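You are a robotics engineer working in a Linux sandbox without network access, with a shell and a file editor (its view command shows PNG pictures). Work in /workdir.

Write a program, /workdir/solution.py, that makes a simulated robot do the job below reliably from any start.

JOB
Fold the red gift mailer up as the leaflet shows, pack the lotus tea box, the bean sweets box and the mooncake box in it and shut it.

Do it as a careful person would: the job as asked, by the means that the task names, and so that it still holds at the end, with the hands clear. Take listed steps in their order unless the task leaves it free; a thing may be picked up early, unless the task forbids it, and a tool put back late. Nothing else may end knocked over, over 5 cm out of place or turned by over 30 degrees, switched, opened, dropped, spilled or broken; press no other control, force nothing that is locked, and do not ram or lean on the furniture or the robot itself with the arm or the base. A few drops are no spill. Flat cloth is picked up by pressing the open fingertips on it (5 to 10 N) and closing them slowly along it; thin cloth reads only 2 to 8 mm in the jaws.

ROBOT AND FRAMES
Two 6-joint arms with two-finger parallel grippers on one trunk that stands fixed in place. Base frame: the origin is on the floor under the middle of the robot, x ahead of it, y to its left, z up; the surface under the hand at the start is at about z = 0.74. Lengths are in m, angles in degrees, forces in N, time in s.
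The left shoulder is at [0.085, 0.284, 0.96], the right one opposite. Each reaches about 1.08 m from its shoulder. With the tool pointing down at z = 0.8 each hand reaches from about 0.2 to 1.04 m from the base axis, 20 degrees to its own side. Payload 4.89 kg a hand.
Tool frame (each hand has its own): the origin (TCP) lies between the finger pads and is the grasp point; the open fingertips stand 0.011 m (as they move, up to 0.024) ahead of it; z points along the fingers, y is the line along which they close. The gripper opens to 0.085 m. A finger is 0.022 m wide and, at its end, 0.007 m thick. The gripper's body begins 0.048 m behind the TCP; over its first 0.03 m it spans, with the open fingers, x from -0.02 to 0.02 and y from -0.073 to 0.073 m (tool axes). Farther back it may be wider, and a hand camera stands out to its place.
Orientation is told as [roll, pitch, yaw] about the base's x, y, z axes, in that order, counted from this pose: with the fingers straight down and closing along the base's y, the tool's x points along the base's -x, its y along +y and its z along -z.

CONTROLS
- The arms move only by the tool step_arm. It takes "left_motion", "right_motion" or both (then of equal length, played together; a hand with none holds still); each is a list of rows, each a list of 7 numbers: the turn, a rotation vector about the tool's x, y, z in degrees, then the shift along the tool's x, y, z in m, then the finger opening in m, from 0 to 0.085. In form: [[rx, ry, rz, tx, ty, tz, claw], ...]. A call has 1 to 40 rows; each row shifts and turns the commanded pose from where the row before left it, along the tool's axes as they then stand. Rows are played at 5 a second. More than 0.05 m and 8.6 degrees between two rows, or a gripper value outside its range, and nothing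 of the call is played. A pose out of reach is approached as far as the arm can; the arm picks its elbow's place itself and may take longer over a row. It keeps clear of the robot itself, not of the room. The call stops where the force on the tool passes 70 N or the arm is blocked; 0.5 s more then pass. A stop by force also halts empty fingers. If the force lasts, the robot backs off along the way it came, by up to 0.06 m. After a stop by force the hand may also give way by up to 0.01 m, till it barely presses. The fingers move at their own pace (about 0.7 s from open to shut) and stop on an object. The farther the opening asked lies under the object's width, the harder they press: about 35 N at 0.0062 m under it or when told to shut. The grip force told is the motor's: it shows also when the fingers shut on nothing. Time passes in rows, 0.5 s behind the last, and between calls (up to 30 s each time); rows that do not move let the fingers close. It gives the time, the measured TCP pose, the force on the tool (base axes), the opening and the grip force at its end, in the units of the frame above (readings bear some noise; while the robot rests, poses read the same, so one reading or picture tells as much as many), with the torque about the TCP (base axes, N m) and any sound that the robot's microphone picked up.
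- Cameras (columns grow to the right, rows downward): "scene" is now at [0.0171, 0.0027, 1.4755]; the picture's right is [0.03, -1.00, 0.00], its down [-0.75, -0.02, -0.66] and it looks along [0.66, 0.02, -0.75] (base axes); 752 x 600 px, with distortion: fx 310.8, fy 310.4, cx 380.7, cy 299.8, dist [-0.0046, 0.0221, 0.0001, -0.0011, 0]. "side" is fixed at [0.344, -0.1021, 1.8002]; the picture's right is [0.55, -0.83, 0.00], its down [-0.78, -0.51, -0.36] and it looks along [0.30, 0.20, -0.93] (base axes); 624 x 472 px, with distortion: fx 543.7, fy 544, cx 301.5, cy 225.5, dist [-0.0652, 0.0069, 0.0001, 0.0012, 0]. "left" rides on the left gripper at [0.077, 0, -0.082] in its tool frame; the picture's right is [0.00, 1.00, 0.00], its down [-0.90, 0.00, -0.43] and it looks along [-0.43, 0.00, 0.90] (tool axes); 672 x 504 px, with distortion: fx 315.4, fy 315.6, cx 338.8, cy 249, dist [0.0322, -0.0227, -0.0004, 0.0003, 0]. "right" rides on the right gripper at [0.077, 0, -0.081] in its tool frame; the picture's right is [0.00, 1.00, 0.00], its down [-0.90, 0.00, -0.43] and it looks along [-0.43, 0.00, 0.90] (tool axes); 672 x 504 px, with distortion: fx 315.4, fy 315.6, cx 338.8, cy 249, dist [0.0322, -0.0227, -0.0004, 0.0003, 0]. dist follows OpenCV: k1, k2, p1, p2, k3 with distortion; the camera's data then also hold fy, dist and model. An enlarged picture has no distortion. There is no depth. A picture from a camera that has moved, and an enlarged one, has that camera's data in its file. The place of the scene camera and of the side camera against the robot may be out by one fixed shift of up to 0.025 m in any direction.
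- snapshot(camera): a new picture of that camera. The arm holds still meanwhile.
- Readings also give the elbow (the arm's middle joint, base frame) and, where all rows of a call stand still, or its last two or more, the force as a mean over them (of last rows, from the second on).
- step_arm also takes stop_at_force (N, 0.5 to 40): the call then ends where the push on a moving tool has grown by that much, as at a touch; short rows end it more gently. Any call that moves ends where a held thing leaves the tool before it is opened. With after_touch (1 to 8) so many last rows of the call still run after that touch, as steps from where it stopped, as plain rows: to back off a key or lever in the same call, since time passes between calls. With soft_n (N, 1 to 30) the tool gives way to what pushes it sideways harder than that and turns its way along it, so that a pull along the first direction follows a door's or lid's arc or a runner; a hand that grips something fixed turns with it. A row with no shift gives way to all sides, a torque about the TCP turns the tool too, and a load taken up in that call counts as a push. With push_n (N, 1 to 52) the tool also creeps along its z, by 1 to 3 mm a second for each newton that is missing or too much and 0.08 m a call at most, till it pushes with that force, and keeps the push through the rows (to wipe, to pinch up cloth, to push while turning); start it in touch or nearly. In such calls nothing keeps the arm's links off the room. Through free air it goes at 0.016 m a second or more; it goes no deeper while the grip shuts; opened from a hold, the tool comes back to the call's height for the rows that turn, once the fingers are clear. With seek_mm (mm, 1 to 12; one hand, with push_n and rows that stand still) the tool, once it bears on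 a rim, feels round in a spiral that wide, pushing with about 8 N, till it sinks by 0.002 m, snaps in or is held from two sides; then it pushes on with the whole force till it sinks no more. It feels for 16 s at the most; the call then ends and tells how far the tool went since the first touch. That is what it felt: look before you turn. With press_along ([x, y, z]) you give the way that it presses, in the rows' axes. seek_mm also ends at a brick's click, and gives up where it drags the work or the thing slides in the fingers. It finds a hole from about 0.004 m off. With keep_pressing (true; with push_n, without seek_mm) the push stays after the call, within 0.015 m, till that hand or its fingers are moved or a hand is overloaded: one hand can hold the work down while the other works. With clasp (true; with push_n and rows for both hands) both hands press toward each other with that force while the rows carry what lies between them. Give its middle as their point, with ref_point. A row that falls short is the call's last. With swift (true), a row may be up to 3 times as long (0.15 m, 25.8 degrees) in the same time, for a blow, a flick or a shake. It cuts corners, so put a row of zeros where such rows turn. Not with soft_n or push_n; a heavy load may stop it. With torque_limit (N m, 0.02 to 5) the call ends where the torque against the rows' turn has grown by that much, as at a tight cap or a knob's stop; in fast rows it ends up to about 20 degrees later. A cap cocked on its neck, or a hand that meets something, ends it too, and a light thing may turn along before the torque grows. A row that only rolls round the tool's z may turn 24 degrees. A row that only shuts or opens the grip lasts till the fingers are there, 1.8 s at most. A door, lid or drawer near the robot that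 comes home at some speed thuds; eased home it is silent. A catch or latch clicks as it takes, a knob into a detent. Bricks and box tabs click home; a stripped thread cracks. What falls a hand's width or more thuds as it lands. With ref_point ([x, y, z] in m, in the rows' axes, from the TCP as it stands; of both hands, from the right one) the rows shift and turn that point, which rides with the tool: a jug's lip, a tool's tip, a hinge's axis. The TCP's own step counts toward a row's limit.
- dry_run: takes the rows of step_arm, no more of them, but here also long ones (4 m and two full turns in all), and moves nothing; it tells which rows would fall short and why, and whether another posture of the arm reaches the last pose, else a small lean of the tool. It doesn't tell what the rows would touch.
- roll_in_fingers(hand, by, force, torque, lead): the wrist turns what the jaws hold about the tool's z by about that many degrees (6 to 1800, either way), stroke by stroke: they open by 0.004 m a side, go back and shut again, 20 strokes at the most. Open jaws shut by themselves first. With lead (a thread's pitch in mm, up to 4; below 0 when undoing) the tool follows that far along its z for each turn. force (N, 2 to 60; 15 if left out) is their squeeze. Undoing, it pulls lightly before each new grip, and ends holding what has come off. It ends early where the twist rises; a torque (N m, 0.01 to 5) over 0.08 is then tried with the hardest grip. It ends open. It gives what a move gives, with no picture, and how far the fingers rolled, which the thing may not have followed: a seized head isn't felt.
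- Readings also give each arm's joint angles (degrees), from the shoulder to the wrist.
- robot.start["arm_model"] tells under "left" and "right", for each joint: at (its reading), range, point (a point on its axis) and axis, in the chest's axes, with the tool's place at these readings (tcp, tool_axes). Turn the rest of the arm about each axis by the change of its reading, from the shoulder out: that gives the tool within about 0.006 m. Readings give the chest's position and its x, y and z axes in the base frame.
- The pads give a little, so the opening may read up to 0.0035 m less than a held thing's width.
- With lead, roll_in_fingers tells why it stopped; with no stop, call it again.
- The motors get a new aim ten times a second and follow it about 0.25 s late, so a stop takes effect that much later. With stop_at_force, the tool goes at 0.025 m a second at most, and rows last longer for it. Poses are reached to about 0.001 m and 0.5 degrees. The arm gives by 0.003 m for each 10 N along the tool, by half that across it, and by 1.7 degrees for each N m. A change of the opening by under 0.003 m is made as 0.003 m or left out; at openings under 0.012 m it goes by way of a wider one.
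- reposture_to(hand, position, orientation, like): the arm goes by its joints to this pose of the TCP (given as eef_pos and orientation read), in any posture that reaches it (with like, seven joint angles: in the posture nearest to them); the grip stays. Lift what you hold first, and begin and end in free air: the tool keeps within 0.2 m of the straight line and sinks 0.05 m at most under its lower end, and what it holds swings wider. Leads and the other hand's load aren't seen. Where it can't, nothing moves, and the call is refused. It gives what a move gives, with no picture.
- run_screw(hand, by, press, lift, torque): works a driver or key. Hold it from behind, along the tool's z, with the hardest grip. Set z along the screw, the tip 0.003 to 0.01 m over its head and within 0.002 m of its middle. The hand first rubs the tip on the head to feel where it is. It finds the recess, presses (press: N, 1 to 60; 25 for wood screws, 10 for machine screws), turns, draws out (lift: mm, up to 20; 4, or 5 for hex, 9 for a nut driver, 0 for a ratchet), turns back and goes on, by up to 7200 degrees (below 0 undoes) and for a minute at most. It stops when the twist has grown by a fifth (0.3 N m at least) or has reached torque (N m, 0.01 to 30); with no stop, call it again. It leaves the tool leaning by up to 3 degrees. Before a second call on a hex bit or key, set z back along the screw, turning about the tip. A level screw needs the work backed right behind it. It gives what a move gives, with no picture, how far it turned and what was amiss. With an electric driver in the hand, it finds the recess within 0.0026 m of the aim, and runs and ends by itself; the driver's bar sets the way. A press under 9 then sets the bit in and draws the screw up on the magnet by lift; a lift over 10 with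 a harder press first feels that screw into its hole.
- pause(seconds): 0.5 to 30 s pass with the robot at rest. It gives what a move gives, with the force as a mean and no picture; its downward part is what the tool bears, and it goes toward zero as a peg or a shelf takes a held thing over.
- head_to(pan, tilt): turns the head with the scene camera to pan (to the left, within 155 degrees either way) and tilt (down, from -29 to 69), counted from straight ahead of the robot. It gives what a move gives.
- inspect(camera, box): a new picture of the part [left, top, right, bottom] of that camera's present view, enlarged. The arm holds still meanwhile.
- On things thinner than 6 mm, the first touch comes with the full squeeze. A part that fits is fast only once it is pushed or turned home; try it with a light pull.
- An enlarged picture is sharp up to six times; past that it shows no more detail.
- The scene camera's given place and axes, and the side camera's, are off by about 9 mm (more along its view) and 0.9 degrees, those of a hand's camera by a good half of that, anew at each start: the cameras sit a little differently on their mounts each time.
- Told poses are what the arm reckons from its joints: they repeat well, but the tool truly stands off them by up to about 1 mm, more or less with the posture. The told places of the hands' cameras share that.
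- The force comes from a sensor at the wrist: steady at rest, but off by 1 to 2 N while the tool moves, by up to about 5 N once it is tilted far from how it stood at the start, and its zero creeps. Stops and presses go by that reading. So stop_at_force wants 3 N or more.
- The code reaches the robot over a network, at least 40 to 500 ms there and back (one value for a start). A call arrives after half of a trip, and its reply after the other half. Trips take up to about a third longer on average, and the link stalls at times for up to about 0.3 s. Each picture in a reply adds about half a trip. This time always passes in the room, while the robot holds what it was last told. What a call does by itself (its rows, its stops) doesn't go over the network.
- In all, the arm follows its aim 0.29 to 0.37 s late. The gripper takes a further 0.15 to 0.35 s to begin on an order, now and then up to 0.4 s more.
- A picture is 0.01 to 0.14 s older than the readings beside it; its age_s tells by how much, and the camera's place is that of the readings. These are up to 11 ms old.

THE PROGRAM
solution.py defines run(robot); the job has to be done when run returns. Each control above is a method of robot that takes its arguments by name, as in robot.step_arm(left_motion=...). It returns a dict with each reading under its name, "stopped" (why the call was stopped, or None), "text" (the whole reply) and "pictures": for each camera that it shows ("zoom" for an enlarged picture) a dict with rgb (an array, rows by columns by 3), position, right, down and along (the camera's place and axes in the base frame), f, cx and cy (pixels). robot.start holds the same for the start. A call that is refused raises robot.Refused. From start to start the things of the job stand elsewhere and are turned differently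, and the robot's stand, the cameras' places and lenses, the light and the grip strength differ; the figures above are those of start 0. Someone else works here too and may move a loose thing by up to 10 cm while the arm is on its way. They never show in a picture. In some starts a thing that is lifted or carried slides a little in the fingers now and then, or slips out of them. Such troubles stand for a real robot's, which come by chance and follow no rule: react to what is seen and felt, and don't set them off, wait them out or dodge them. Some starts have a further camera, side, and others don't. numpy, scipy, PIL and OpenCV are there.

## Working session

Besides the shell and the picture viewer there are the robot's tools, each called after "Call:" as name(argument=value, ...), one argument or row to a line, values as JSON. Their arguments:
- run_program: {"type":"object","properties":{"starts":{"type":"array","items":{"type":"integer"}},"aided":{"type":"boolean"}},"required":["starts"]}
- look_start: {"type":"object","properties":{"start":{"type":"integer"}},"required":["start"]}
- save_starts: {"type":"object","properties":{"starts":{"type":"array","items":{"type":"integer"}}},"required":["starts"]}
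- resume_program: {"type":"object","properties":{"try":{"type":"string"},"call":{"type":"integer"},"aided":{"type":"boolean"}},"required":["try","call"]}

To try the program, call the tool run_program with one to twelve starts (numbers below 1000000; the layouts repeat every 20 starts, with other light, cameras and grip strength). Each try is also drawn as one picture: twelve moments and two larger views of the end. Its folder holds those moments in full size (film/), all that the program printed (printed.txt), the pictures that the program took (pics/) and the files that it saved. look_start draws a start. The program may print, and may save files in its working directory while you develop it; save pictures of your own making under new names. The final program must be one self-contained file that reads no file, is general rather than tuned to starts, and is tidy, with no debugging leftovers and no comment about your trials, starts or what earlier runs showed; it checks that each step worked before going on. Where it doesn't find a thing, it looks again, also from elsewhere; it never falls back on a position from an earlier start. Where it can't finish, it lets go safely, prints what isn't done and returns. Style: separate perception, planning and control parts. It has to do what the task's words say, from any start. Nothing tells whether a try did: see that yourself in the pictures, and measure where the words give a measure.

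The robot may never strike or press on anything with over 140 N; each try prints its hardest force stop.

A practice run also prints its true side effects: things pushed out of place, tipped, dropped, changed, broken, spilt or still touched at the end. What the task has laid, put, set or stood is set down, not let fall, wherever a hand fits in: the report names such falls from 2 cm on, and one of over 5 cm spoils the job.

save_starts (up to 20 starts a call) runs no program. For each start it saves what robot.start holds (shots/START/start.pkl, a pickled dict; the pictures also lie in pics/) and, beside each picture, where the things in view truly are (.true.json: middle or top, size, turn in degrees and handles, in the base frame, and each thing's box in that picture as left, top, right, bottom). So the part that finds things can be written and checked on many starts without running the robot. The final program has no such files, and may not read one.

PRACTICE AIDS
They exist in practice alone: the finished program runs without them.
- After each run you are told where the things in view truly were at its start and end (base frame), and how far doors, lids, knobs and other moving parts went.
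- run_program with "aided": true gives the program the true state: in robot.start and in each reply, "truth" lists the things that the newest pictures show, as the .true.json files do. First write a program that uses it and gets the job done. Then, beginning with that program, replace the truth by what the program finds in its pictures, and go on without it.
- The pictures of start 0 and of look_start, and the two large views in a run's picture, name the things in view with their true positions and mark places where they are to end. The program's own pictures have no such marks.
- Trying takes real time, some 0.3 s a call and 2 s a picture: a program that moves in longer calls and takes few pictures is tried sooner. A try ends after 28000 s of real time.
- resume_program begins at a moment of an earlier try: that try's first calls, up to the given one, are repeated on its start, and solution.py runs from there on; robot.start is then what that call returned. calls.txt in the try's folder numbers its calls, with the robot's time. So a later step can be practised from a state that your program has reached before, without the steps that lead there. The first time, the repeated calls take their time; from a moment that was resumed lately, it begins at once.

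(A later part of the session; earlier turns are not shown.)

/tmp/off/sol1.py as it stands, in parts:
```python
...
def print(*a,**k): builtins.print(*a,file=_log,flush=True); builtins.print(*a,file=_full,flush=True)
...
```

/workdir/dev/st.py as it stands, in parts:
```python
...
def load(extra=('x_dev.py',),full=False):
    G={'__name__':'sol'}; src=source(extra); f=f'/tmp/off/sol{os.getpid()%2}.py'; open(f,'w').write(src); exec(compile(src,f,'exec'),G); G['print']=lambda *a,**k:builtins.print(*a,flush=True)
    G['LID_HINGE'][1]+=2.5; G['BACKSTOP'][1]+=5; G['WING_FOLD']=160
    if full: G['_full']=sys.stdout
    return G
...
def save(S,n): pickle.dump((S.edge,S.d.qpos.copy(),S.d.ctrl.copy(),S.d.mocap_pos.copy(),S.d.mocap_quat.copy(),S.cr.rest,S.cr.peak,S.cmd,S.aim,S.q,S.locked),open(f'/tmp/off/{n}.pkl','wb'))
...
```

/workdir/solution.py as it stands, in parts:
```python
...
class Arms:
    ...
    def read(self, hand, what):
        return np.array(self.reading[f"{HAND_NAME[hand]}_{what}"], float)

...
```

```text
truly, parts that move: red gift mailer left lid wing turns from 90 (shut) to 0 (open) degrees: 0 at the start, 0 to 154 on the way, 89.5 at the end; red gift mailer front wall turns from 90 (shut) to 0 (open) degrees: 0 at the start, -3.9 to 138.6 on the way, 89.4 at the end; red gift mailer right front ear turns from 90 (shut) to 0 (open) degrees: -0 at the start, -7.7 to 146.4 on the way, 89.5 at the end; red gift mailer left front ear turns from 90 (shut) to 0 (open) degrees: -0 at the start, -7.7 to 148.9 on the way, 89.5 at the end; red gift mailer left back ear turns from 90 (shut) to 0 (open) degrees: 0 at the start, -3 to 144.9 on the way, 89.5 at the end; red gift mailer tuck flap turns from 90 (shut) to 0 (open) degrees: -0 at the start, -0 to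 115.5 on the way, 88.1 at the end; red gift mailer right outer wall turns from 90 (shut) to 0 (open) degrees: -0 at the start, -0 to 90.4 on the way, 89.6 at the end; red gift mailer lid turns from 90 (shut) to 0 (open) degrees: -0 at the start, -2.1 to 91.5 on the way, 91.5 at the end
The mailer is folded, packed and shut.

start 147: the program ran to its end; ended at 729 s after 337 calls; force stops 0; side effects: none; picture: runs/049_start147/film.png
truly, at the start (base frame, m): red gift mailer middle [0.576, 0.024, 0.741], turned -36.0 degrees; lotus tea box middle [0.538, -0.237, 0.75], turned -128.0 degrees; red gift mailer inside top [0.578, 0.027, 0.743], turned -36.0 degrees; bean sweets box middle [0.802, 0.432, 0.749], turned 106.0 degrees; mooncake box middle [0.582, 0.359, 0.751], turned 10.0 degrees; red gift mailer right front ear middle [0.618, -0.114, 0.741], turned to -0.0 degrees (shut 90.0, open 0.0); red gift mailer tuck flap middle [0.727, 0.232, 0.741], turned to -0.0 degrees (shut 90.0, open 0.0); red gift mailer left lid wing middle [0.594, 0.227, 0.741], turned to 0.0 degrees (shut 90.0, open 0.0); red gift mailer front wall middle [0.524, -0.047, 0.741], turned to 0.0 degrees (shut 90.0, open 0.0); red gift mailer right outer wall middle [0.677, -0.049, 0.741], turned to -0.0 degrees (shut 90.0, open 0.0); red gift mailer right wall top middle [0.705, -0.07, 0.741], turned to 0.0 degrees (shut 90.0, open 0.0); red gift mailer right inner wall middle [0.733, -0.09, 0.741], turned to 0.0 degrees (shut 90.0, open 0.0); red gift mailer lid middle [0.679, 0.165, 0.741], turned to -0.0 degrees (shut 90.0, open 0.0); red gift mailer left back ear middle [0.534, 0.162, 0.741], turned to 0.0 degrees (shut 90.0, open 0.0); red gift mailer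 right back ear middle [0.72, 0.027, 0.741], turned to 0.0 degrees (shut 90.0, open 0.0); red gift mailer back wall middle [0.628, 0.095, 0.741], turned to -0.0 degrees (shut 90.0, open 0.0)
truly, at the end (base frame, m): red gift mailer middle [0.582, -0.001, 0.741], turned -91.0 degrees; lotus tea box middle [0.583, -0.049, 0.753], turned -92.0 degrees; red gift mailer inside top [0.586, -0.001, 0.743], turned -91.0 degrees; bean sweets box middle [0.586, 0.05, 0.752], turned 90.0 degrees; mooncake box middle [0.586, 0.002, 0.754], turned -1.0 degrees; red gift mailer right wall top middle [0.581, -0.091, 0.805], turned to 82.4 degrees (shut 90.0, open 0.0); red gift mailer left wall top middle [0.584, 0.09, 0.805], turned to 82.9 degrees (shut 90.0, open 0.0); red gift mailer left front ear middle [0.552, 0.09, 0.772], turned to 89.5 degrees (shut 90.0, open 0.0); red gift mailer right front ear middle [0.549, -0.09, 0.772], turned to 89.5 degrees (shut 90.0, open 0.0); red gift mailer right outer wall middle [0.581, -0.094, 0.773], turned to 89.6 degrees (shut 90.0, open 0.0); red gift mailer left outer wall middle [0.584, 0.093, 0.773], turned to 89.6 degrees (shut 90.0, open 0.0); red gift mailer right lid wing middle [0.582, -0.083, 0.779], turned to 89.7 degrees (shut 90.0, open 0.0); red gift mailer left lid wing middle [0.585, 0.081, 0.779], turned to 89.9 degrees (shut 90.0, open 0.0); red gift mailer right inner wall middle [0.581, -0.087, 0.774], turned to 96.8 degrees (shut 90.0, open 0.0); red gift mailer left inner wall middle [0.584, 0.086, 0.774], turned to 96.4 degrees (shut 90.0, open 0.0); red gift mailer right back ear middle [0.612, -0.091, 0.771], turned to 89.5 degrees (shut 90.0, open 0.0)
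truly, parts that move: red gift mailer right front ear turns from 90 (shut) to 0 (open) degrees: -0 at the start, -5.1 to 151.5 on the way, 89.5 at the end; red gift mailer tuck flap turns from 90 (shut) to 0 (open) degrees: -0 at the start, -0 to 115.4 on the way, 88.2 at the end; red gift mailer left lid wing turns from 90 (shut) to 0 (open) degrees: 0 at the start, 0 to 154.2 on the way, 89.9 at the end; red gift mailer front wall turns from 90 (shut) to 0 (open) degrees: 0 at the start, -4 to 137.3 on the way, 89.4 at the end; red gift mailer right outer wall turns from 90 (shut) to 0 (open) degrees: -0 at the start, -0 to 90.4 on the way, 89.6 at the end; red gift mailer right wall top turns from 90 (shut) to 0 (open) degrees: 0 at the start, 0 to 99.5 on the way, 82.4 at the end; red gift mailer right inner wall turns from 90 (shut) to 0 (open) degrees: 0 at the start, 0 to 107.9 on the way, 96.8 at the end; red gift mailer lid turns from 90 (shut) to 0 (open) degrees: -0 at the start, -1.8 to 91.4 on the way, 91.4 at the end
The mailer is folded, packed and shut.

start 148: the program ran to its end; ended at 842 s after 364 calls; force stops 0; side effects: none; picture: runs/049_start148/film.png
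truly, at the start (base frame, m): red gift mailer middle [0.548, 0.038, 0.741], turned -95.0 degrees; lotus tea box middle [0.397, -0.178, 0.75], turned 135.0 degrees; red gift mailer inside top [0.552, 0.037, 0.743], turned -95.0 degrees; bean sweets box middle [0.649, 0.403, 0.749], turned 139.0 degrees; mooncake box middle [0.668, 0.251, 0.751], turned -30.0 degrees; red gift mailer right back ear middle [0.624, -0.085, 0.741], turned to 0.0 degrees (shut 90.0, open 0.0); red gift mailer right inner wall middle [0.53, -0.156, 0.741], turned to 0.0 degrees (shut 90.0, open 0.0); red gift mailer right wall top middle [0.534, -0.121, 0.741], turned to 0.0 degrees (shut 90.0, open 0.0); red gift mailer right lid wing middle [0.713, -0.083, 0.741], turned to 0.0 degrees (shut 90.0, open 0.0); red gift mailer right outer wall middle [0.537, -0.087, 0.741], turned to -0.0 degrees (shut 90.0, open 0.0); red gift mailer left inner wall middle [0.566, 0.231, 0.741], turned to 0.0 degrees (shut 90.0, open 0.0); red gift mailer left wall top middle [0.563, 0.197, 0.741], turned to 0.0 degrees (shut 90.0, open 0.0); red gift mailer left outer wall middle [0.559, 0.162, 0.741], turned to -0.0 degrees (shut 90.0, open 0.0); red gift mailer right front ear middle [0.451, -0.069, 0.741], turned to -0.0 degrees (shut 90.0, open 0.0); red gift mailer back wall middle [0.636, 0.03, 0.741], turned to -0.0 degrees (shut 90.0, open 0.0); red gift mailer lid middle [0.722, 0.022, 0.741], turned to -0.0 degrees (shut 90.0, open 0.0)
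truly, at the end (base frame, m): red gift mailer middle [0.589, -0.001, 0.741], turned -88.0 degrees; lotus tea box middle [0.593, -0.049, 0.753], turned 91.0 degrees; red gift mailer inside top [0.593, -0.001, 0.743], turned -88.0 degrees; bean sweets box middle [0.59, 0.05, 0.752], turned 94.0 degrees; mooncake box middle [0.592, 0.002, 0.754], turned 2.0 degrees; red gift mailer right wall top middle [0.593, -0.091, 0.805], turned to 84.3 degrees (shut 90.0, open 0.0); red gift mailer left wall top middle [0.586, 0.089, 0.805], turned to 82.1 degrees (shut 90.0, open 0.0); red gift mailer right front ear middle [0.561, -0.092, 0.772], turned to 89.5 degrees (shut 90.0, open 0.0); red gift mailer left front ear middle [0.554, 0.088, 0.772], turned to 89.5 degrees (shut 90.0, open 0.0); red gift mailer right outer wall middle [0.593, -0.095, 0.773], turned to 89.6 degrees (shut 90.0, open 0.0); red gift mailer left outer wall middle [0.586, 0.092, 0.773], turned to 89.6 degrees (shut 90.0, open 0.0); red gift mailer right lid wing middle [0.594, -0.083, 0.779], turned to 90.7 degrees (shut 90.0, open 0.0); red gift mailer left lid wing middle [0.587, 0.081, 0.779], turned to 90.4 degrees (shut 90.0, open 0.0); red gift mailer right inner wall middle [0.593, -0.087, 0.774], turned to 95.0 degrees (shut 90.0, open 0.0); red gift mailer left inner wall middle [0.586, 0.085, 0.774], turned to 97.2 degrees (shut 90.0, open 0.0); red gift mailer left back ear middle [0.617, 0.09, 0.771], turned to 89.5 degrees (shut 90.0, open 0.0)
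truly, parts that move: red gift mailer right back ear turns from 90 (shut) to 0 (open) degrees: 0 at the start, -1.2 to 143.9 on the way, 89.5 at the end; red gift mailer right inner wall turns from 90 (shut) to 0 (open) degrees: 0 at the start, 0 to 100.1 on the way, 95 at the end; red gift mailer right wall top turns from 90 (shut) to 0 (open) degrees: 0 at the start, 0 to 99.1 on the way, 84.3 at the end; red gift mailer right lid wing turns from 90 (shut) to 0 (open) degrees: 0 at the start, -0.6 to 154.7 on the way, 90.7 at the end; red gift mailer right outer wall turns from 90 (shut) to 0 (open) degrees: -0 at the start, -0 to 90.4 on the way, 89.6 at the end; red gift mailer left inner wall turns from 90 (shut) to 0 (open) degrees: 0 at the start, 0 to 110 on the way, 97.2 at the end; red gift mailer left wall top turns from 90 (shut) to 0 (open) degrees: 0 at the start, 0 to 99 on the way, 82.1 at the end; red gift mailer left outer wall turns from 90 (shut) to 0 (open) degrees: -0 at the start, -0.1 to 90.4 on the way, 89.6 at the end
The mailer is folded, packed and shut.

start 149: the program ran to its end; ended at 851 s after 375 calls; force stops 0; side effects: none; picture: runs/049_start149/film.png
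truly, at the start (base frame, m): red gift mailer middle [0.578, -0.109, 0.741], turned -71.0 degrees; lotus tea box middle [0.623, -0.437, 0.75], turned -76.0 degrees; red gift mailer inside top [0.582, -0.107, 0.743], turned -71.0 degrees; bean sweets box middle [0.78, 0.143, 0.749], turned -135.0 degrees; mooncake box middle [0.586, 0.177, 0.751], turned 30.0 degrees; red gift mailer right inner wall middle [0.64, -0.292, 0.741], turned to 0.0 degrees (shut 90.0, open 0.0); red gift mailer right wall top middle [0.629, -0.26, 0.741], turned to 0.0 degrees (shut 90.0, open 0.0); red gift mailer right outer wall middle [0.618, -0.227, 0.741], turned to -0.0 degrees (shut 90.0, open 0.0); red gift mailer right front ear middle [0.533, -0.245, 0.741], turned to -0.0 degrees (shut 90.0, open 0.0); red gift mailer right back ear middle [0.697, -0.19, 0.741], turned to 0.0 degrees (shut 90.0, open 0.0); red gift mailer front wall middle [0.495, -0.137, 0.741], turned to 0.0 degrees (shut 90.0, open 0.0); red gift mailer left back ear middle [0.623, 0.028, 0.741], turned to 0.0 degrees (shut 90.0, open 0.0); red gift mailer back wall middle [0.661, -0.08, 0.741], turned to -0.0 degrees (shut 90.0, open 0.0); red gift mailer right lid wing middle [0.777, -0.152, 0.741], turned to 0.0 degrees (shut 90.0, open 0.0); red gift mailer left lid wing middle [0.71, 0.047, 0.741], turned to 0.0 degrees (shut 90.0, open 0.0); red gift mailer left inner wall middle [0.516, 0.075, 0.741], turned to 0.0 degrees (shut 90.0, open 0.0)
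truly, at the end (base frame, m): red gift mailer middle [0.585, 0.0, 0.741], turned -89.0 degrees; lotus tea box middle [0.587, -0.049, 0.753], turned -91.0 degrees; red gift mailer inside top [0.589, 0.0, 0.743], turned -89.0 degrees; bean sweets box middle [0.588, 0.052, 0.752], turned -88.0 degrees; mooncake box middle [0.59, 0.003, 0.754], turned 91.0 degrees; red gift mailer left wall top middle [0.584, 0.09, 0.805], turned to 84.6 degrees (shut 90.0, open 0.0); red gift mailer right wall top middle [0.586, -0.09, 0.805], turned to 82.4 degrees (shut 90.0, open 0.0); red gift mailer right front ear middle [0.554, -0.09, 0.772], turned to 89.5 degrees (shut 90.0, open 0.0); red gift mailer left front ear middle [0.552, 0.09, 0.772], turned to 89.5 degrees (shut 90.0, open 0.0); red gift mailer left outer wall middle [0.584, 0.094, 0.773], turned to 89.6 degrees (shut 90.0, open 0.0); red gift mailer right outer wall middle [0.586, -0.093, 0.773], turned to 89.6 degrees (shut 90.0, open 0.0); red gift mailer left lid wing middle [0.585, 0.082, 0.779], turned to 90.7 degrees (shut 90.0, open 0.0); red gift mailer right lid wing middle [0.587, -0.082, 0.779], turned to 90.1 degrees (shut 90.0, open 0.0); red gift mailer left inner wall middle [0.584, 0.087, 0.774], turned to 94.8 degrees (shut 90.0, open 0.0); red gift mailer right inner wall middle [0.586, -0.086, 0.774], turned to 96.8 degrees (shut 90.0, open 0.0); red gift mailer left back ear middle [0.615, 0.091, 0.771], turned to 89.5 degrees (shut 90.0, open 0.0)
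truly, parts that move: red gift mailer right inner wall turns from 90 (shut) to 0 (open) degrees: 0 at the start, 0 to 107.5 on the way, 96.8 at the end; red gift mailer right wall top turns from 90 (shut) to 0 (open) degrees: 0 at the start, 0 to 99.5 on the way, 82.4 at the end; red gift mailer right outer wall turns from 90 (shut) to 0 (open) degrees: -0 at the start, -0 to 90.4 on the way, 89.6 at the end; red gift mailer right front ear turns from 90 (shut) to 0 (open) degrees: -0 at the start, -4.7 to 147.1 on the way, 89.5 at the end; red gift mailer right back ear turns from 90 (shut) to 0 (open) degrees: 0 at the start, -1.2 to 142.4 on the way, 89.5 at the end; red gift mailer front wall turns from 90 (shut) to 0 (open) degrees: 0 at the start, -4.1 to 137.1 on the way, 89.4 at the end; red gift mailer left back ear turns from 90 (shut) to 0 (open) degrees: 0 at the start, -2.9 to 144 on the way, 89.5 at the end; red gift mailer back wall turns from 90 (shut) to 0 (open) degrees: -0 at the start, -0 to 91.2 on the way, 91 at the end
The mailer is folded, packed and shut.

start 150: the program ran to its end; ended at 714 s after 377 calls; force stops 0; side effects: none; picture: runs/049_start150/film.png
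truly, at the start (base frame, m): red gift mailer middle [0.65, -0.084, 0.741], turned 23.0 degrees; lotus tea box middle [0.451, -0.419, 0.75], turned 146.0 degrees; red gift mailer inside top [0.649, -0.08, 0.743], turned 23.0 degrees; bean sweets box middle [0.556, 0.32, 0.749], turned 0.0 degrees; mooncake box middle [0.771, 0.25, 0.751], turned -81.0 degrees; red gift mailer right lid wing middle [0.678, 0.119, 0.741], turned to 0.0 degrees (shut 90.0, open 0.0); red gift mailer tuck flap middle [0.549, 0.153, 0.741], turned to -0.0 degrees (shut 90.0, open 0.0); red gift mailer left front ear middle [0.579, -0.209, 0.741], turned to -0.0 degrees (shut 90.0, open 0.0); red gift mailer lid middle [0.581, 0.077, 0.741], turned to -0.0 degrees (shut 90.0, open 0.0); red gift mailer front wall middle [0.685, -0.164, 0.741], turned to 0.0 degrees (shut 90.0, open 0.0); red gift mailer left wall top middle [0.503, -0.147, 0.741], turned to 0.0 degrees (shut 90.0, open 0.0); red gift mailer left outer wall middle [0.535, -0.133, 0.741], turned to -0.0 degrees (shut 90.0, open 0.0); red gift mailer left inner wall middle [0.472, -0.16, 0.741], turned to 0.0 degrees (shut 90.0, open 0.0); red gift mailer right back ear middle [0.722, 0.041, 0.741], turned to 0.0 degrees (shut 90.0, open 0.0); red gift mailer back wall middle [0.615, -0.003, 0.741], turned to -0.0 degrees (shut 90.0, open 0.0); red gift mailer left lid wing middle [0.484, 0.035, 0.741], turned to 0.0 degrees (shut 90.0, open 0.0)
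truly, at the end (base frame, m): red gift mailer middle [0.586, -0.001, 0.741], turned -89.0 degrees; lotus tea box middle [0.589, -0.05, 0.753], turned 89.0 degrees; red gift mailer inside top [0.59, -0.001, 0.743], turned -89.0 degrees; bean sweets box middle [0.59, 0.05, 0.752], turned 92.0 degrees; mooncake box middle [0.589, 0.001, 0.754], turned -90.0 degrees; red gift mailer right wall top middle [0.587, -0.091, 0.805], turned to 83.1 degrees (shut 90.0, open 0.0); red gift mailer left wall top middle [0.585, 0.09, 0.805], turned to 82.1 degrees (shut 90.0, open 0.0); red gift mailer right front ear middle [0.555, -0.091, 0.772], turned to 89.5 degrees (shut 90.0, open 0.0); red gift mailer left front ear middle [0.554, 0.089, 0.772], turned to 89.5 degrees (shut 90.0, open 0.0); red gift mailer right outer wall middle [0.587, -0.094, 0.773], turned to 89.6 degrees (shut 90.0, open 0.0); red gift mailer left outer wall middle [0.585, 0.093, 0.773], turned to 89.6 degrees (shut 90.0, open 0.0); red gift mailer right lid wing middle [0.588, -0.083, 0.779], turned to 89.6 degrees (shut 90.0, open 0.0); red gift mailer left lid wing middle [0.587, 0.082, 0.779], turned to 89.3 degrees (shut 90.0, open 0.0); red gift mailer right inner wall middle [0.587, -0.087, 0.774], turned to 96.2 degrees (shut 90.0, open 0.0); red gift mailer left inner wall middle [0.585, 0.086, 0.774], turned to 97.2 degrees (shut 90.0, open 0.0); red gift mailer left back ear middle [0.616, 0.09, 0.771], turned to 89.5 degrees (shut 90.0, open 0.0)
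truly, parts that move: red gift mailer right lid wing turns from 90 (shut) to 0 (open) degrees: 0 at the start, -0.1 to 154.8 on the way, 89.6 at the end; red gift mailer tuck flap turns from 90 (shut) to 0 (open) degrees: -0 at the start, -0 to 115.9 on the way, 88.1 at the end; red gift mailer left front ear turns from 90 (shut) to 0 (open) degrees: -0 at the start, -6.6 to 152.6 on the way, 89.5 at the end; red gift mailer lid turns from 90 (shut) to 0 (open) degrees: -0 at the start, -1.8 to 91.5 on the way, 91.5 at the end; red gift mailer front wall turns from 90 (shut) to 0 (open) degrees: 0 at the start, -4.3 to 138.1 on the way, 89.4 at the end; red gift mailer left wall top turns from 90 (shut) to 0 (open) degrees: 0 at the start, 0 to 99.2 on the way, 82.1 at the end; red gift mailer left outer wall turns from 90 (shut) to 0 (open) degrees: -0 at the start, -0 to 90.4 on the way, 89.6 at the end; red gift mailer left inner wall turns from 90 (shut) to 0 (open) degrees: 0 at the start, 0 to 109.1 on the way, 97.2 at the end
The mailer is folded, packed and shut.

start 151: the program ran to its end; ended at 798 s after 381 calls; force stops 0; side effects: none; picture: runs/049_start151/film.png
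truly, at the start (base frame, m): red gift mailer middle [0.667, -0.017, 0.741], turned 135.0 degrees; lotus tea box middle [0.58, -0.418, 0.75], turned -64.0 degrees; red gift mailer inside top [0.664, -0.02, 0.743], turned 135.0 degrees; bean sweets box middle [0.653, 0.219, 0.749], turned 159.0 degrees; mooncake box middle [0.502, 0.283, 0.751], turned -100.0 degrees; red gift mailer right inner wall middle [0.529, 0.12, 0.741], turned to 0.0 degrees (shut 90.0, open 0.0); red gift mailer right wall top middle [0.554, 0.096, 0.741], turned to 0.0 degrees (shut 90.0, open 0.0); red gift mailer right front ear middle [0.647, 0.126, 0.741], turned to -0.0 degrees (shut 90.0, open 0.0); red gift mailer left lid wing middle [0.618, -0.215, 0.741], turned to 0.0 degrees (shut 90.0, open 0.0); red gift mailer right outer wall middle [0.578, 0.071, 0.741], turned to -0.0 degrees (shut 90.0, open 0.0); red gift mailer left back ear middle [0.687, -0.159, 0.741], turned to 0.0 degrees (shut 90.0, open 0.0); red gift mailer left inner wall middle [0.804, -0.154, 0.741], turned to 0.0 degrees (shut 90.0, open 0.0); red gift mailer left wall top middle [0.78, -0.13, 0.741], turned to 0.0 degrees (shut 90.0, open 0.0); red gift mailer right back ear middle [0.524, 0.003, 0.741], turned to 0.0 degrees (shut 90.0, open 0.0); red gift mailer left outer wall middle [0.755, -0.105, 0.741], turned to -0.0 degrees (shut 90.0, open 0.0); red gift mailer tuck flap middle [0.485, -0.199, 0.741], turned to -0.0 degrees (shut 90.0, open 0.0)
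truly, at the end (base frame, m): red gift mailer middle [0.583, -0.002, 0.741], turned -92.0 degrees; lotus tea box middle [0.584, -0.052, 0.753], turned -93.0 degrees; red gift mailer inside top [0.587, -0.002, 0.743], turned -92.0 degrees; bean sweets box middle [0.587, 0.05, 0.752], turned 89.0 degrees; mooncake box middle [0.585, 0.002, 0.754], turned -93.0 degrees; red gift mailer right wall top middle [0.58, -0.092, 0.805], turned to 83.2 degrees (shut 90.0, open 0.0); red gift mailer left wall top middle [0.586, 0.089, 0.805], turned to 81.2 degrees (shut 90.0, open 0.0); red gift mailer left front ear middle [0.554, 0.089, 0.772], turned to 89.5 degrees (shut 90.0, open 0.0); red gift mailer right front ear middle [0.548, -0.091, 0.772], turned to 89.5 degrees (shut 90.0, open 0.0); red gift mailer right outer wall middle [0.58, -0.095, 0.773], turned to 89.6 degrees (shut 90.0, open 0.0); red gift mailer left outer wall middle [0.586, 0.092, 0.773], turned to 89.6 degrees (shut 90.0, open 0.0); red gift mailer right lid wing middle [0.581, -0.084, 0.779], turned to 89.2 degrees (shut 90.0, open 0.0); red gift mailer left lid wing middle [0.586, 0.08, 0.779], turned to 89.8 degrees (shut 90.0, open 0.0); red gift mailer right inner wall middle [0.58, -0.088, 0.774], turned to 96.1 degrees (shut 90.0, open 0.0); red gift mailer left inner wall middle [0.585, 0.085, 0.775], turned to 98.0 degrees (shut 90.0, open 0.0); red gift mailer right back ear middle [0.611, -0.093, 0.771], turned to 89.5 degrees (shut 90.0, open 0.0)
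truly, parts that move: red gift mailer right inner wall turns from 90 (shut) to 0 (open) degrees: 0 at the start, 0 to 109 on the way, 96.1 at the end; red gift mailer right wall top turns from 90 (shut) to 0 (open) degrees: 0 at the start, 0 to 99.6 on the way, 83.2 at the end; red gift mailer right front ear turns from 90 (shut) to 0 (open) degrees: -0 at the start, -4.3 to 146.4 on the way, 89.5 at the end; red gift mailer left lid wing turns from 90 (shut) to 0 (open) degrees: 0 at the start, 0 to 154.8 on the way, 89.8 at the end; red gift mailer right outer wall turns from 90 (shut) to 0 (open) degrees: -0 at the start, -0 to 90.4 on the way, 89.6 at the end; red gift mailer left back ear turns from 90 (shut) to 0 (open) degrees: 0 at the start, -3.3 to 142.3 on the way, 89.5 at the end; red gift mailer left inner wall turns from 90 (shut) to 0 (open) degrees: 0 at the start, 0 to 109 on the way, 98 at the end; red gift mailer left wall top turns from 90 (shut) to 0 (open) degrees: 0 at the start, 0 to 99.4 on the way, 81.2 at the end
The lotus tea box slipped out of the fingers.
The mailer is folded, packed and shut.

start 152: the program ran to its end; ended at 693 s after 363 calls; force stops 0; side effects: none; picture: runs/049_start152/film.png
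truly, at the start (base frame, m): red gift mailer middle [0.658, -0.091, 0.741], turned -73.0 degrees; lotus tea box middle [0.686, -0.439, 0.75], turned -148.0 degrees; red gift mailer inside top [0.662, -0.09, 0.743], turned -73.0 degrees; bean sweets box middle [0.82, 0.185, 0.749], turned -111.0 degrees; mooncake box middle [0.626, 0.294, 0.751], turned -142.0 degrees; red gift mailer right front ear middle [0.609, -0.227, 0.741], turned to -0.0 degrees (shut 90.0, open 0.0); red gift mailer right inner wall middle [0.715, -0.277, 0.741], turned to 0.0 degrees (shut 90.0, open 0.0); red gift mailer right wall top middle [0.705, -0.244, 0.741], turned to 0.0 degrees (shut 90.0, open 0.0); red gift mailer right outer wall middle [0.695, -0.211, 0.741], turned to -0.0 degrees (shut 90.0, open 0.0); red gift mailer left inner wall middle [0.6, 0.094, 0.741], turned to 0.0 degrees (shut 90.0, open 0.0); red gift mailer left wall top middle [0.61, 0.062, 0.741], turned to 0.0 degrees (shut 90.0, open 0.0); red gift mailer right back ear middle [0.775, -0.175, 0.741], turned to 0.0 degrees (shut 90.0, open 0.0); red gift mailer front wall middle [0.574, -0.117, 0.741], turned to 0.0 degrees (shut 90.0, open 0.0); red gift mailer left outer wall middle [0.621, 0.028, 0.741], turned to -0.0 degrees (shut 90.0, open 0.0); red gift mailer left front ear middle [0.541, -0.007, 0.741], turned to -0.0 degrees (shut 90.0, open 0.0); red gift mailer left back ear middle [0.707, 0.044, 0.741], turned to 0.0 degrees (shut 90.0, open 0.0)
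truly, at the end (base frame, m): red gift mailer middle [0.575, -0.003, 0.741], turned -90.0 degrees; lotus tea box middle [0.578, -0.052, 0.753], turned -91.0 degrees; red gift mailer inside top [0.579, -0.003, 0.743], turned -90.0 degrees; bean sweets box middle [0.576, 0.047, 0.752], turned -89.0 degrees; mooncake box middle [0.576, -0.001, 0.754], turned -91.0 degrees; red gift mailer right wall top middle [0.575, -0.093, 0.805], turned to 83.5 degrees (shut 90.0, open 0.0); red gift mailer left wall top middle [0.574, 0.088, 0.805], turned to 81.2 degrees (shut 90.0, open 0.0); red gift mailer right front ear middle [0.543, -0.093, 0.772], turned to 89.5 degrees (shut 90.0, open 0.0); red gift mailer left front ear middle [0.543, 0.087, 0.772], turned to 89.5 degrees (shut 90.0, open 0.0); red gift mailer right outer wall middle [0.575, -0.096, 0.773], turned to 89.6 degrees (shut 90.0, open 0.0); red gift mailer left outer wall middle [0.574, 0.091, 0.773], turned to 89.6 degrees (shut 90.0, open 0.0); red gift mailer right lid wing middle [0.576, -0.085, 0.779], turned to 89.1 degrees (shut 90.0, open 0.0); red gift mailer left lid wing middle [0.576, 0.079, 0.779], turned to 90.6 degrees (shut 90.0, open 0.0); red gift mailer right inner wall middle [0.575, -0.089, 0.774], turned to 95.8 degrees (shut 90.0, open 0.0); red gift mailer left inner wall middle [0.574, 0.084, 0.775], turned to 98.0 degrees (shut 90.0, open 0.0); red gift mailer right back ear middle [0.606, -0.093, 0.771], turned to 89.5 degrees (shut 90.0, open 0.0)
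truly, parts that move: red gift mailer right front ear turns from 90 (shut) to 0 (open) degrees: -0 at the start, -3.4 to 147.1 on the way, 89.5 at the end; red gift mailer right inner wall turns from 90 (shut) to 0 (open) degrees: 0 at the start, 0 to 109.1 on the way, 95.8 at the end; red gift mailer right wall top turns from 90 (shut) to 0 (open) degrees: 0 at the start, 0 to 99.6 on the way, 83.5 at the end; red gift mailer right outer wall turns from 90 (shut) to 0 (open) degrees: -0 at the start, -0 to 90.4 on the way, 89.6 at the end; red gift mailer left inner wall turns from 90 (shut) to 0 (open) degrees: 0 at the start, 0 to 109.7 on the way, 98 at the end; red gift mailer left wall top turns from 90 (shut) to 0 (open) degrees: 0 at the start, 0 to 99.5 on the way, 81.2 at the end; red gift mailer right back ear turns from 90 (shut) to 0 (open) degrees: 0 at the start, -1.2 to 142.8 on the way, 89.5 at the end; red gift mailer front wall turns from 90 (shut) to 0 (open) degrees: 0 at the start, -4.2 to 136.3 on the way, 89.4 at the end
The mailer is folded, packed and shut.

start 153: the program ran to its end; ended at 673 s after 355 calls; force stops 0; side effects: none; picture: runs/049_start153/film.png
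truly, at the start (base frame, m): red gift mailer middle [0.569, -0.084, 0.741], turned -55.0 degrees; lotus tea box middle [0.563, -0.374, 0.75], turned 67.0 degrees; red gift mailer inside top [0.573, -0.082, 0.743], turned -55.0 degrees; bean sweets box middle [0.635, 0.251, 0.749], turned -69.0 degrees; mooncake box middle [0.49, 0.249, 0.751], turned 4.0 degrees; red gift mailer left lid wing middle [0.652, 0.102, 0.741], turned to 0.0 degrees (shut 90.0, open 0.0); red gift mailer left back ear middle [0.574, 0.06, 0.741], turned to 0.0 degrees (shut 90.0, open 0.0); red gift mailer left inner wall middle [0.458, 0.075, 0.741], turned to 0.0 degrees (shut 90.0, open 0.0); red gift mailer left wall top middle [0.477, 0.046, 0.741], turned to 0.0 degrees (shut 90.0, open 0.0); red gift mailer lid middle [0.712, 0.016, 0.741], turned to -0.0 degrees (shut 90.0, open 0.0); red gift mailer left outer wall middle [0.497, 0.018, 0.741], turned to -0.0 degrees (shut 90.0, open 0.0); red gift mailer tuck flap middle [0.78, 0.064, 0.741], turned to -0.0 degrees (shut 90.0, open 0.0); red gift mailer right front ear middle [0.565, -0.228, 0.741], turned to -0.0 degrees (shut 90.0, open 0.0); red gift mailer back wall middle [0.642, -0.034, 0.741], turned to -0.0 degrees (shut 90.0, open 0.0); red gift mailer right inner wall middle [0.681, -0.243, 0.741], turned to 0.0 degrees (shut 90.0, open 0.0); red gift mailer right wall top middle [0.661, -0.215, 0.741], turned to 0.0 degrees (shut 90.0, open 0.0)
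truly, at the end (base frame, m): red gift mailer middle [0.586, -0.001, 0.741], turned -91.0 degrees; lotus tea box middle [0.588, -0.048, 0.753], turned 88.0 degrees; red gift mailer inside top [0.59, -0.001, 0.743], turned -91.0 degrees; bean sweets box middle [0.592, 0.051, 0.752], turned -91.0 degrees; mooncake box middle [0.591, 0.003, 0.754], turned -1.0 degrees; red gift mailer right wall top middle [0.585, -0.091, 0.805], turned to 82.6 degrees (shut 90.0, open 0.0); red gift mailer left wall top middle [0.588, 0.089, 0.805], turned to 81.6 degrees (shut 90.0, open 0.0); red gift mailer left front ear middle [0.556, 0.09, 0.772], turned to 89.5 degrees (shut 90.0, open 0.0); red gift mailer right front ear middle [0.553, -0.09, 0.772], turned to 89.5 degrees (shut 90.0, open 0.0); red gift mailer right outer wall middle [0.585, -0.094, 0.773], turned to 89.6 degrees (shut 90.0, open 0.0); red gift mailer left outer wall middle [0.588, 0.093, 0.773], turned to 89.6 degrees (shut 90.0, open 0.0); red gift mailer right lid wing middle [0.586, -0.083, 0.779], turned to 90.0 degrees (shut 90.0, open 0.0); red gift mailer left lid wing middle [0.589, 0.081, 0.779], turned to 89.8 degrees (shut 90.0, open 0.0); red gift mailer right inner wall middle [0.585, -0.087, 0.774], turned to 96.7 degrees (shut 90.0, open 0.0); red gift mailer left inner wall middle [0.588, 0.086, 0.775], turned to 97.7 degrees (shut 90.0, open 0.0); red gift mailer right back ear middle [0.616, -0.091, 0.771], turned to 89.5 degrees (shut 90.0, open 0.0)
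truly, parts that move: red gift mailer left lid wing turns from 90 (shut) to 0 (open) degrees: 0 at the start, 0 to 154.7 on the way, 89.8 at the end; red gift mailer left back ear turns from 90 (shut) to 0 (open) degrees: 0 at the start, -3 to 141.7 on the way, 89.5 at the end; red gift mailer left inner wall turns from 90 (shut) to 0 (open) degrees: 0 at the start, 0 to 107.6 on the way, 97.7 at the end; red gift mailer left wall top turns from 90 (shut) to 0 (open) degrees: 0 at the start, 0 to 99.3 on the way, 81.6 at the end; red gift mailer lid turns from 90 (shut) to 0 (open) degrees: -0 at the start, -1.8 to 91.4 on the way, 91.4 at the end; red gift mailer left outer wall turns from 90 (shut) to 0 (open) degrees: -0 at the start, -0 to 90.4 on the way, 89.6 at the end; red gift mailer tuck flap turns from 90 (shut) to 0 (open) degrees: -0 at the start, -0 to 115.5 on the way, 88.2 at the end; red gift mailer right front ear turns from 90 (shut) to 0 (open) degrees: -0 at the start, -4.8 to 146.1 on the way, 89.5 at the end
The mailer is folded, packed and shut.

start 154: the program ran to its end; ended at 691 s after 354 calls; force stops 0; side effects: none; picture: runs/049_start154/film.png
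truly, at the start (base frame, m): red gift mailer middle [0.574, -0.089, 0.741], turned -63.0 degrees; lotus tea box middle [0.577, -0.427, 0.75], turned -126.0 degrees; red gift mailer inside top [0.577, -0.087, 0.743], turned -63.0 degrees; bean sweets box middle [0.584, 0.165, 0.749], turned -10.0 degrees; mooncake box middle [0.582, 0.36, 0.751], turned -95.0 degrees; red gift mailer right front ear middle [0.55, -0.231, 0.741], turned to -0.0 degrees (shut 90.0, open 0.0); red gift mailer right outer wall middle [0.631, -0.2, 0.741], turned to -0.0 degrees (shut 90.0, open 0.0); red gift mailer right wall top middle [0.648, -0.231, 0.741], turned to 0.0 degrees (shut 90.0, open 0.0); red gift mailer right inner wall middle [0.663, -0.261, 0.741], turned to 0.0 degrees (shut 90.0, open 0.0); red gift mailer right back ear middle [0.704, -0.151, 0.742], turned to 0.0 degrees (shut 90.0, open 0.0); red gift mailer front wall middle [0.496, -0.129, 0.741], turned to 0.0 degrees (shut 90.0, open 0.0); red gift mailer back wall middle [0.652, -0.048, 0.741], turned to -0.0 degrees (shut 90.0, open 0.0); red gift mailer left inner wall middle [0.485, 0.083, 0.741], turned to 0.0 degrees (shut 90.0, open 0.0); red gift mailer right lid wing middle [0.778, -0.102, 0.741], turned to 0.0 degrees (shut 90.0, open 0.0); red gift mailer left wall top middle [0.5, 0.053, 0.741], turned to 0.0 degrees (shut 90.0, open 0.0); red gift mailer left back ear middle [0.598, 0.053, 0.741], turned to 0.0 degrees (shut 90.0, open 0.0)
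truly, at the end (base frame, m): red gift mailer middle [0.589, -0.004, 0.741], turned -93.0 degrees; lotus tea box middle [0.587, -0.054, 0.753], turned -94.0 degrees; red gift mailer inside top [0.593, -0.004, 0.743], turned -93.0 degrees; bean sweets box middle [0.595, 0.044, 0.752], turned 88.0 degrees; mooncake box middle [0.593, -0.004, 0.754], turned -93.0 degrees; red gift mailer right wall top middle [0.585, -0.094, 0.805], turned to 83.6 degrees (shut 90.0, open 0.0); red gift mailer left wall top middle [0.593, 0.086, 0.805], turned to 82.8 degrees (shut 90.0, open 0.0); red gift mailer left front ear middle [0.561, 0.088, 0.772], turned to 89.5 degrees (shut 90.0, open 0.0); red gift mailer right front ear middle [0.553, -0.093, 0.772], turned to 89.5 degrees (shut 90.0, open 0.0); red gift mailer right outer wall middle [0.585, -0.097, 0.773], turned to 89.6 degrees (shut 90.0, open 0.0); red gift mailer left outer wall middle [0.593, 0.089, 0.773], turned to 89.6 degrees (shut 90.0, open 0.0); red gift mailer right lid wing middle [0.586, -0.086, 0.779], turned to 89.1 degrees (shut 90.0, open 0.0); red gift mailer left lid wing middle [0.594, 0.078, 0.779], turned to 89.9 degrees (shut 90.0, open 0.0); red gift mailer right inner wall middle [0.585, -0.09, 0.774], turned to 95.7 degrees (shut 90.0, open 0.0); red gift mailer left inner wall middle [0.593, 0.082, 0.774], turned to 96.5 degrees (shut 90.0, open 0.0); red gift mailer right back ear middle [0.616, -0.095, 0.771], turned to 89.5 degrees (shut 90.0, open 0.0)
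truly, parts that move: red gift mailer right front ear turns from 90 (shut) to 0 (open) degrees: -0 at the start, -6.2 to 148.8 on the way, 89.5 at the end; red gift mailer right outer wall turns from 90 (shut) to 0 (open) degrees: -0 at the start, -0 to 90.4 on the way, 89.6 at the end; red gift mailer right wall top turns from 90 (shut) to 0 (open) degrees: 0 at the start, 0 to 98.9 on the way, 83.6 at the end; red gift mailer right inner wall turns from 90 (shut) to 0 (open) degrees: 0 at the start, 0 to 99.7 on the way, 95.7 at the end; red gift mailer right back ear turns from 90 (shut) to 0 (open) degrees: 0 at the start, -1.2 to 141.1 on the way, 89.5 at the end; red gift mailer front wall turns from 90 (shut) to 0 (open) degrees: 0 at the start, -3.9 to 137.9 on the way, 89.4 at the end; red gift mailer back wall turns from 90 (shut) to 0 (open) degrees: -0 at the start, -0 to 91.2 on the way, 90.9 at the end; red gift mailer left inner wall turns from 90 (shut) to 0 (open) degrees: 0 at the start, 0 to 108.9 on the way, 96.5 at the end
The mailer is folded, packed and shut.

start 155: the program ran to its end; ended at 811 s after 390 calls; force stops 0; side effects: none; picture: runs/049_start155/film.png
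truly, at the start (base frame, m): red gift mailer middle [0.702, -0.042, 0.741], turned 100.0 degrees; lotus tea box middle [0.464, -0.282, 0.75], turned -117.0 degrees; red gift mailer inside top [0.698, -0.042, 0.743], turned 100.0 degrees; bean sweets box middle [0.724, 0.348, 0.749], turned -156.0 degrees; mooncake box middle [0.445, 0.34, 0.751], turned 159.0 degrees; red gift mailer left back ear middle [0.637, -0.17, 0.741], turned to 0.0 degrees (shut 90.0, open 0.0); red gift mailer left inner wall middle [0.736, -0.233, 0.741], turned to 0.0 degrees (shut 90.0, open 0.0); red gift mailer left wall top middle [0.73, -0.199, 0.741], turned to 0.0 degrees (shut 90.0, open 0.0); red gift mailer left outer wall middle [0.724, -0.165, 0.741], turned to -0.0 degrees (shut 90.0, open 0.0); red gift mailer left lid wing middle [0.549, -0.177, 0.741], turned to 0.0 degrees (shut 90.0, open 0.0); red gift mailer left front ear middle [0.808, -0.139, 0.741], turned to -0.0 degrees (shut 90.0, open 0.0); red gift mailer back wall middle [0.615, -0.058, 0.741], turned to -0.0 degrees (shut 90.0, open 0.0); red gift mailer lid middle [0.53, -0.073, 0.741], turned to -0.0 degrees (shut 90.0, open 0.0); red gift mailer right inner wall middle [0.667, 0.149, 0.741], turned to 0.0 degrees (shut 90.0, open 0.0); red gift mailer front wall middle [0.788, -0.026, 0.741], turned to 0.0 degrees (shut 90.0, open 0.0); red gift mailer tuck flap middle [0.449, -0.088, 0.741], turned to -0.0 degrees (shut 90.0, open 0.0)
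truly, at the end (base frame, m): red gift mailer middle [0.582, -0.002, 0.741], turned -91.0 degrees; lotus tea box middle [0.583, -0.05, 0.753], turned -93.0 degrees; red gift mailer inside top [0.586, -0.002, 0.743], turned -91.0 degrees; bean sweets box middle [0.586, 0.05, 0.752], turned -90.0 degrees; mooncake box middle [0.586, 0.002, 0.754], turned 178.0 degrees; red gift mailer right wall top middle [0.58, -0.092, 0.805], turned to 85.0 degrees (shut 90.0, open 0.0); red gift mailer left wall top middle [0.585, 0.088, 0.805], turned to 81.9 degrees (shut 90.0, open 0.0); red gift mailer right front ear middle [0.548, -0.091, 0.772], turned to 89.5 degrees (shut 90.0, open 0.0); red gift mailer left front ear middle [0.553, 0.089, 0.772], turned to 89.5 degrees (shut 90.0, open 0.0); red gift mailer right outer wall middle [0.58, -0.096, 0.773], turned to 89.6 degrees (shut 90.0, open 0.0); red gift mailer right lid wing middle [0.581, -0.084, 0.779], turned to 90.1 degrees (shut 90.0, open 0.0); red gift mailer left outer wall middle [0.585, 0.091, 0.773], turned to 89.6 degrees (shut 90.0, open 0.0); red gift mailer right inner wall middle [0.58, -0.088, 0.774], turned to 94.3 degrees (shut 90.0, open 0.0); red gift mailer left lid wing middle [0.586, 0.08, 0.779], turned to 89.8 degrees (shut 90.0, open 0.0); red gift mailer left inner wall middle [0.585, 0.084, 0.774], turned to 97.4 degrees (shut 90.0, open 0.0); red gift mailer right back ear middle [0.611, -0.093, 0.771], turned to 89.5 degrees (shut 90.0, open 0.0)
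truly, parts that move: red gift mailer left back ear turns from 90 (shut) to 0 (open) degrees: 0 at the start, -2.8 to 143.3 on the way, 89.5 at the end; red gift mailer left inner wall turns from 90 (shut) to 0 (open) degrees: 0 at the start, 0 to 108.5 on the way, 97.4 at the end; red gift mailer left wall top turns from 90 (shut) to 0 (open) degrees: 0 at the start, 0 to 99.2 on the way, 81.9 at the end; red gift mailer left outer wall turns from 90 (shut) to 0 (open) degrees: -0 at the start, -0 to 90.4 on the way, 89.6 at the end; red gift mailer left lid wing turns from 90 (shut) to 0 (open) degrees: 0 at the start, 0 to 154.1 on the way, 89.8 at the end; red gift mailer left front ear turns from 90 (shut) to 0 (open) degrees: -0 at the start, -5.6 to 148 on the way, 89.5 at the end; red gift mailer back wall turns from 90 (shut) to 0 (open) degrees: -0 at the start, -0 to 91.2 on the way, 91 at the end; red gift mailer lid turns from 90 (shut) to 0 (open) degrees: -0 at the start, -1.6 to 91.4 on the way, 91.4 at the end
The mailer is folded, packed and shut.
```

```bash
cd /workdir; python3 - <<'EOF'
import glob,json,numpy as np
from PIL import Image,ImageDraw
W,H=212,190; S=Image.new('RGB',(W*6,H*4))
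for i,n in enumerate(range(144,156)):
    P=sorted(glob.glob(f'runs/049_start{n}/pics/*_left.png')); J={p:json.load(open(p[:-4]+'.json')) for p in P}
    ins=[p for p in P if abs(J[p]['position'][1])<0.03 and 0.45<J[p]['position'][0]<0.6 and J[p]['position'][2]<0.96][-1]
    for k,p in enumerate((ins,P[-1])):
        d=J[p]; q=np.array([d['right'],d['down'],d['along']])@(np.array([.585,0,.775])-d['position']); u,v=d['cx']+d['f']*q[0]/q[2],d['cy']+d['f']*q[1]/q[2]; r=(215,170)[k]
        im=Image.open(p).convert('RGB').crop((int(u-r),int(v-r*H/W),int(u+r),int(v+r*H/W))).resize((W,H)); ImageDraw.Draw(im).text((3,3),str(n),fill='yellow')
        S.paste(im,((i%3*2+k)*W,i//3*H))
S.save('/tmp/sheet049.png')
EOF
cmp solution.py /tmp/sol_049.py && cmp solution.py runs/049_start155/solution.py && echo same
```

```text
same
```

View /tmp/sheet049.png

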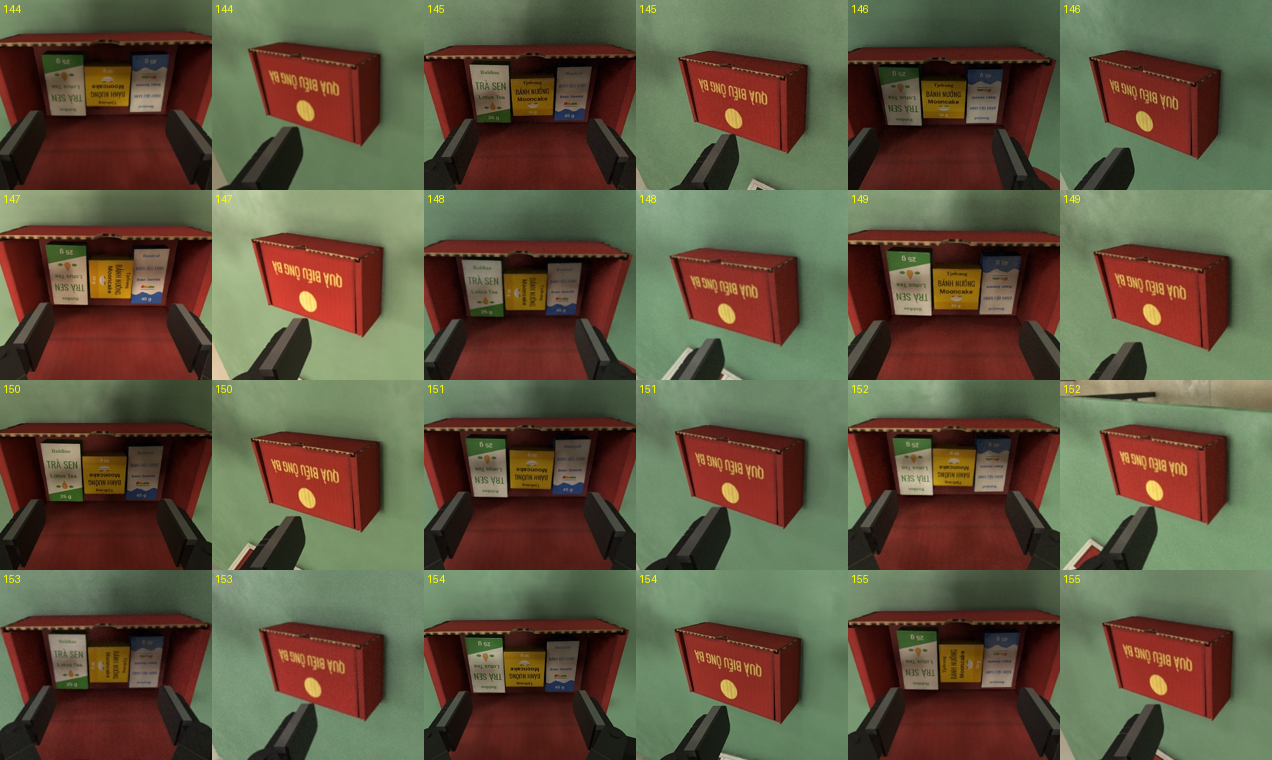

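```bash
cd /workdir; cmp solution.py /tmp/sol_049.py && echo identical; wc -l solution.py; python3 -c "import ast;ast.parse(open('solution.py').read());print('parses')"; grep -nE "open\(|truth|pickle|imwrite|\.save\(|np\.load" solution.py | head; ls
```

```text
identical
1677 solution.py
parses
__pycache__
dev
pics
runs
shots
solution.py
src
start0
```

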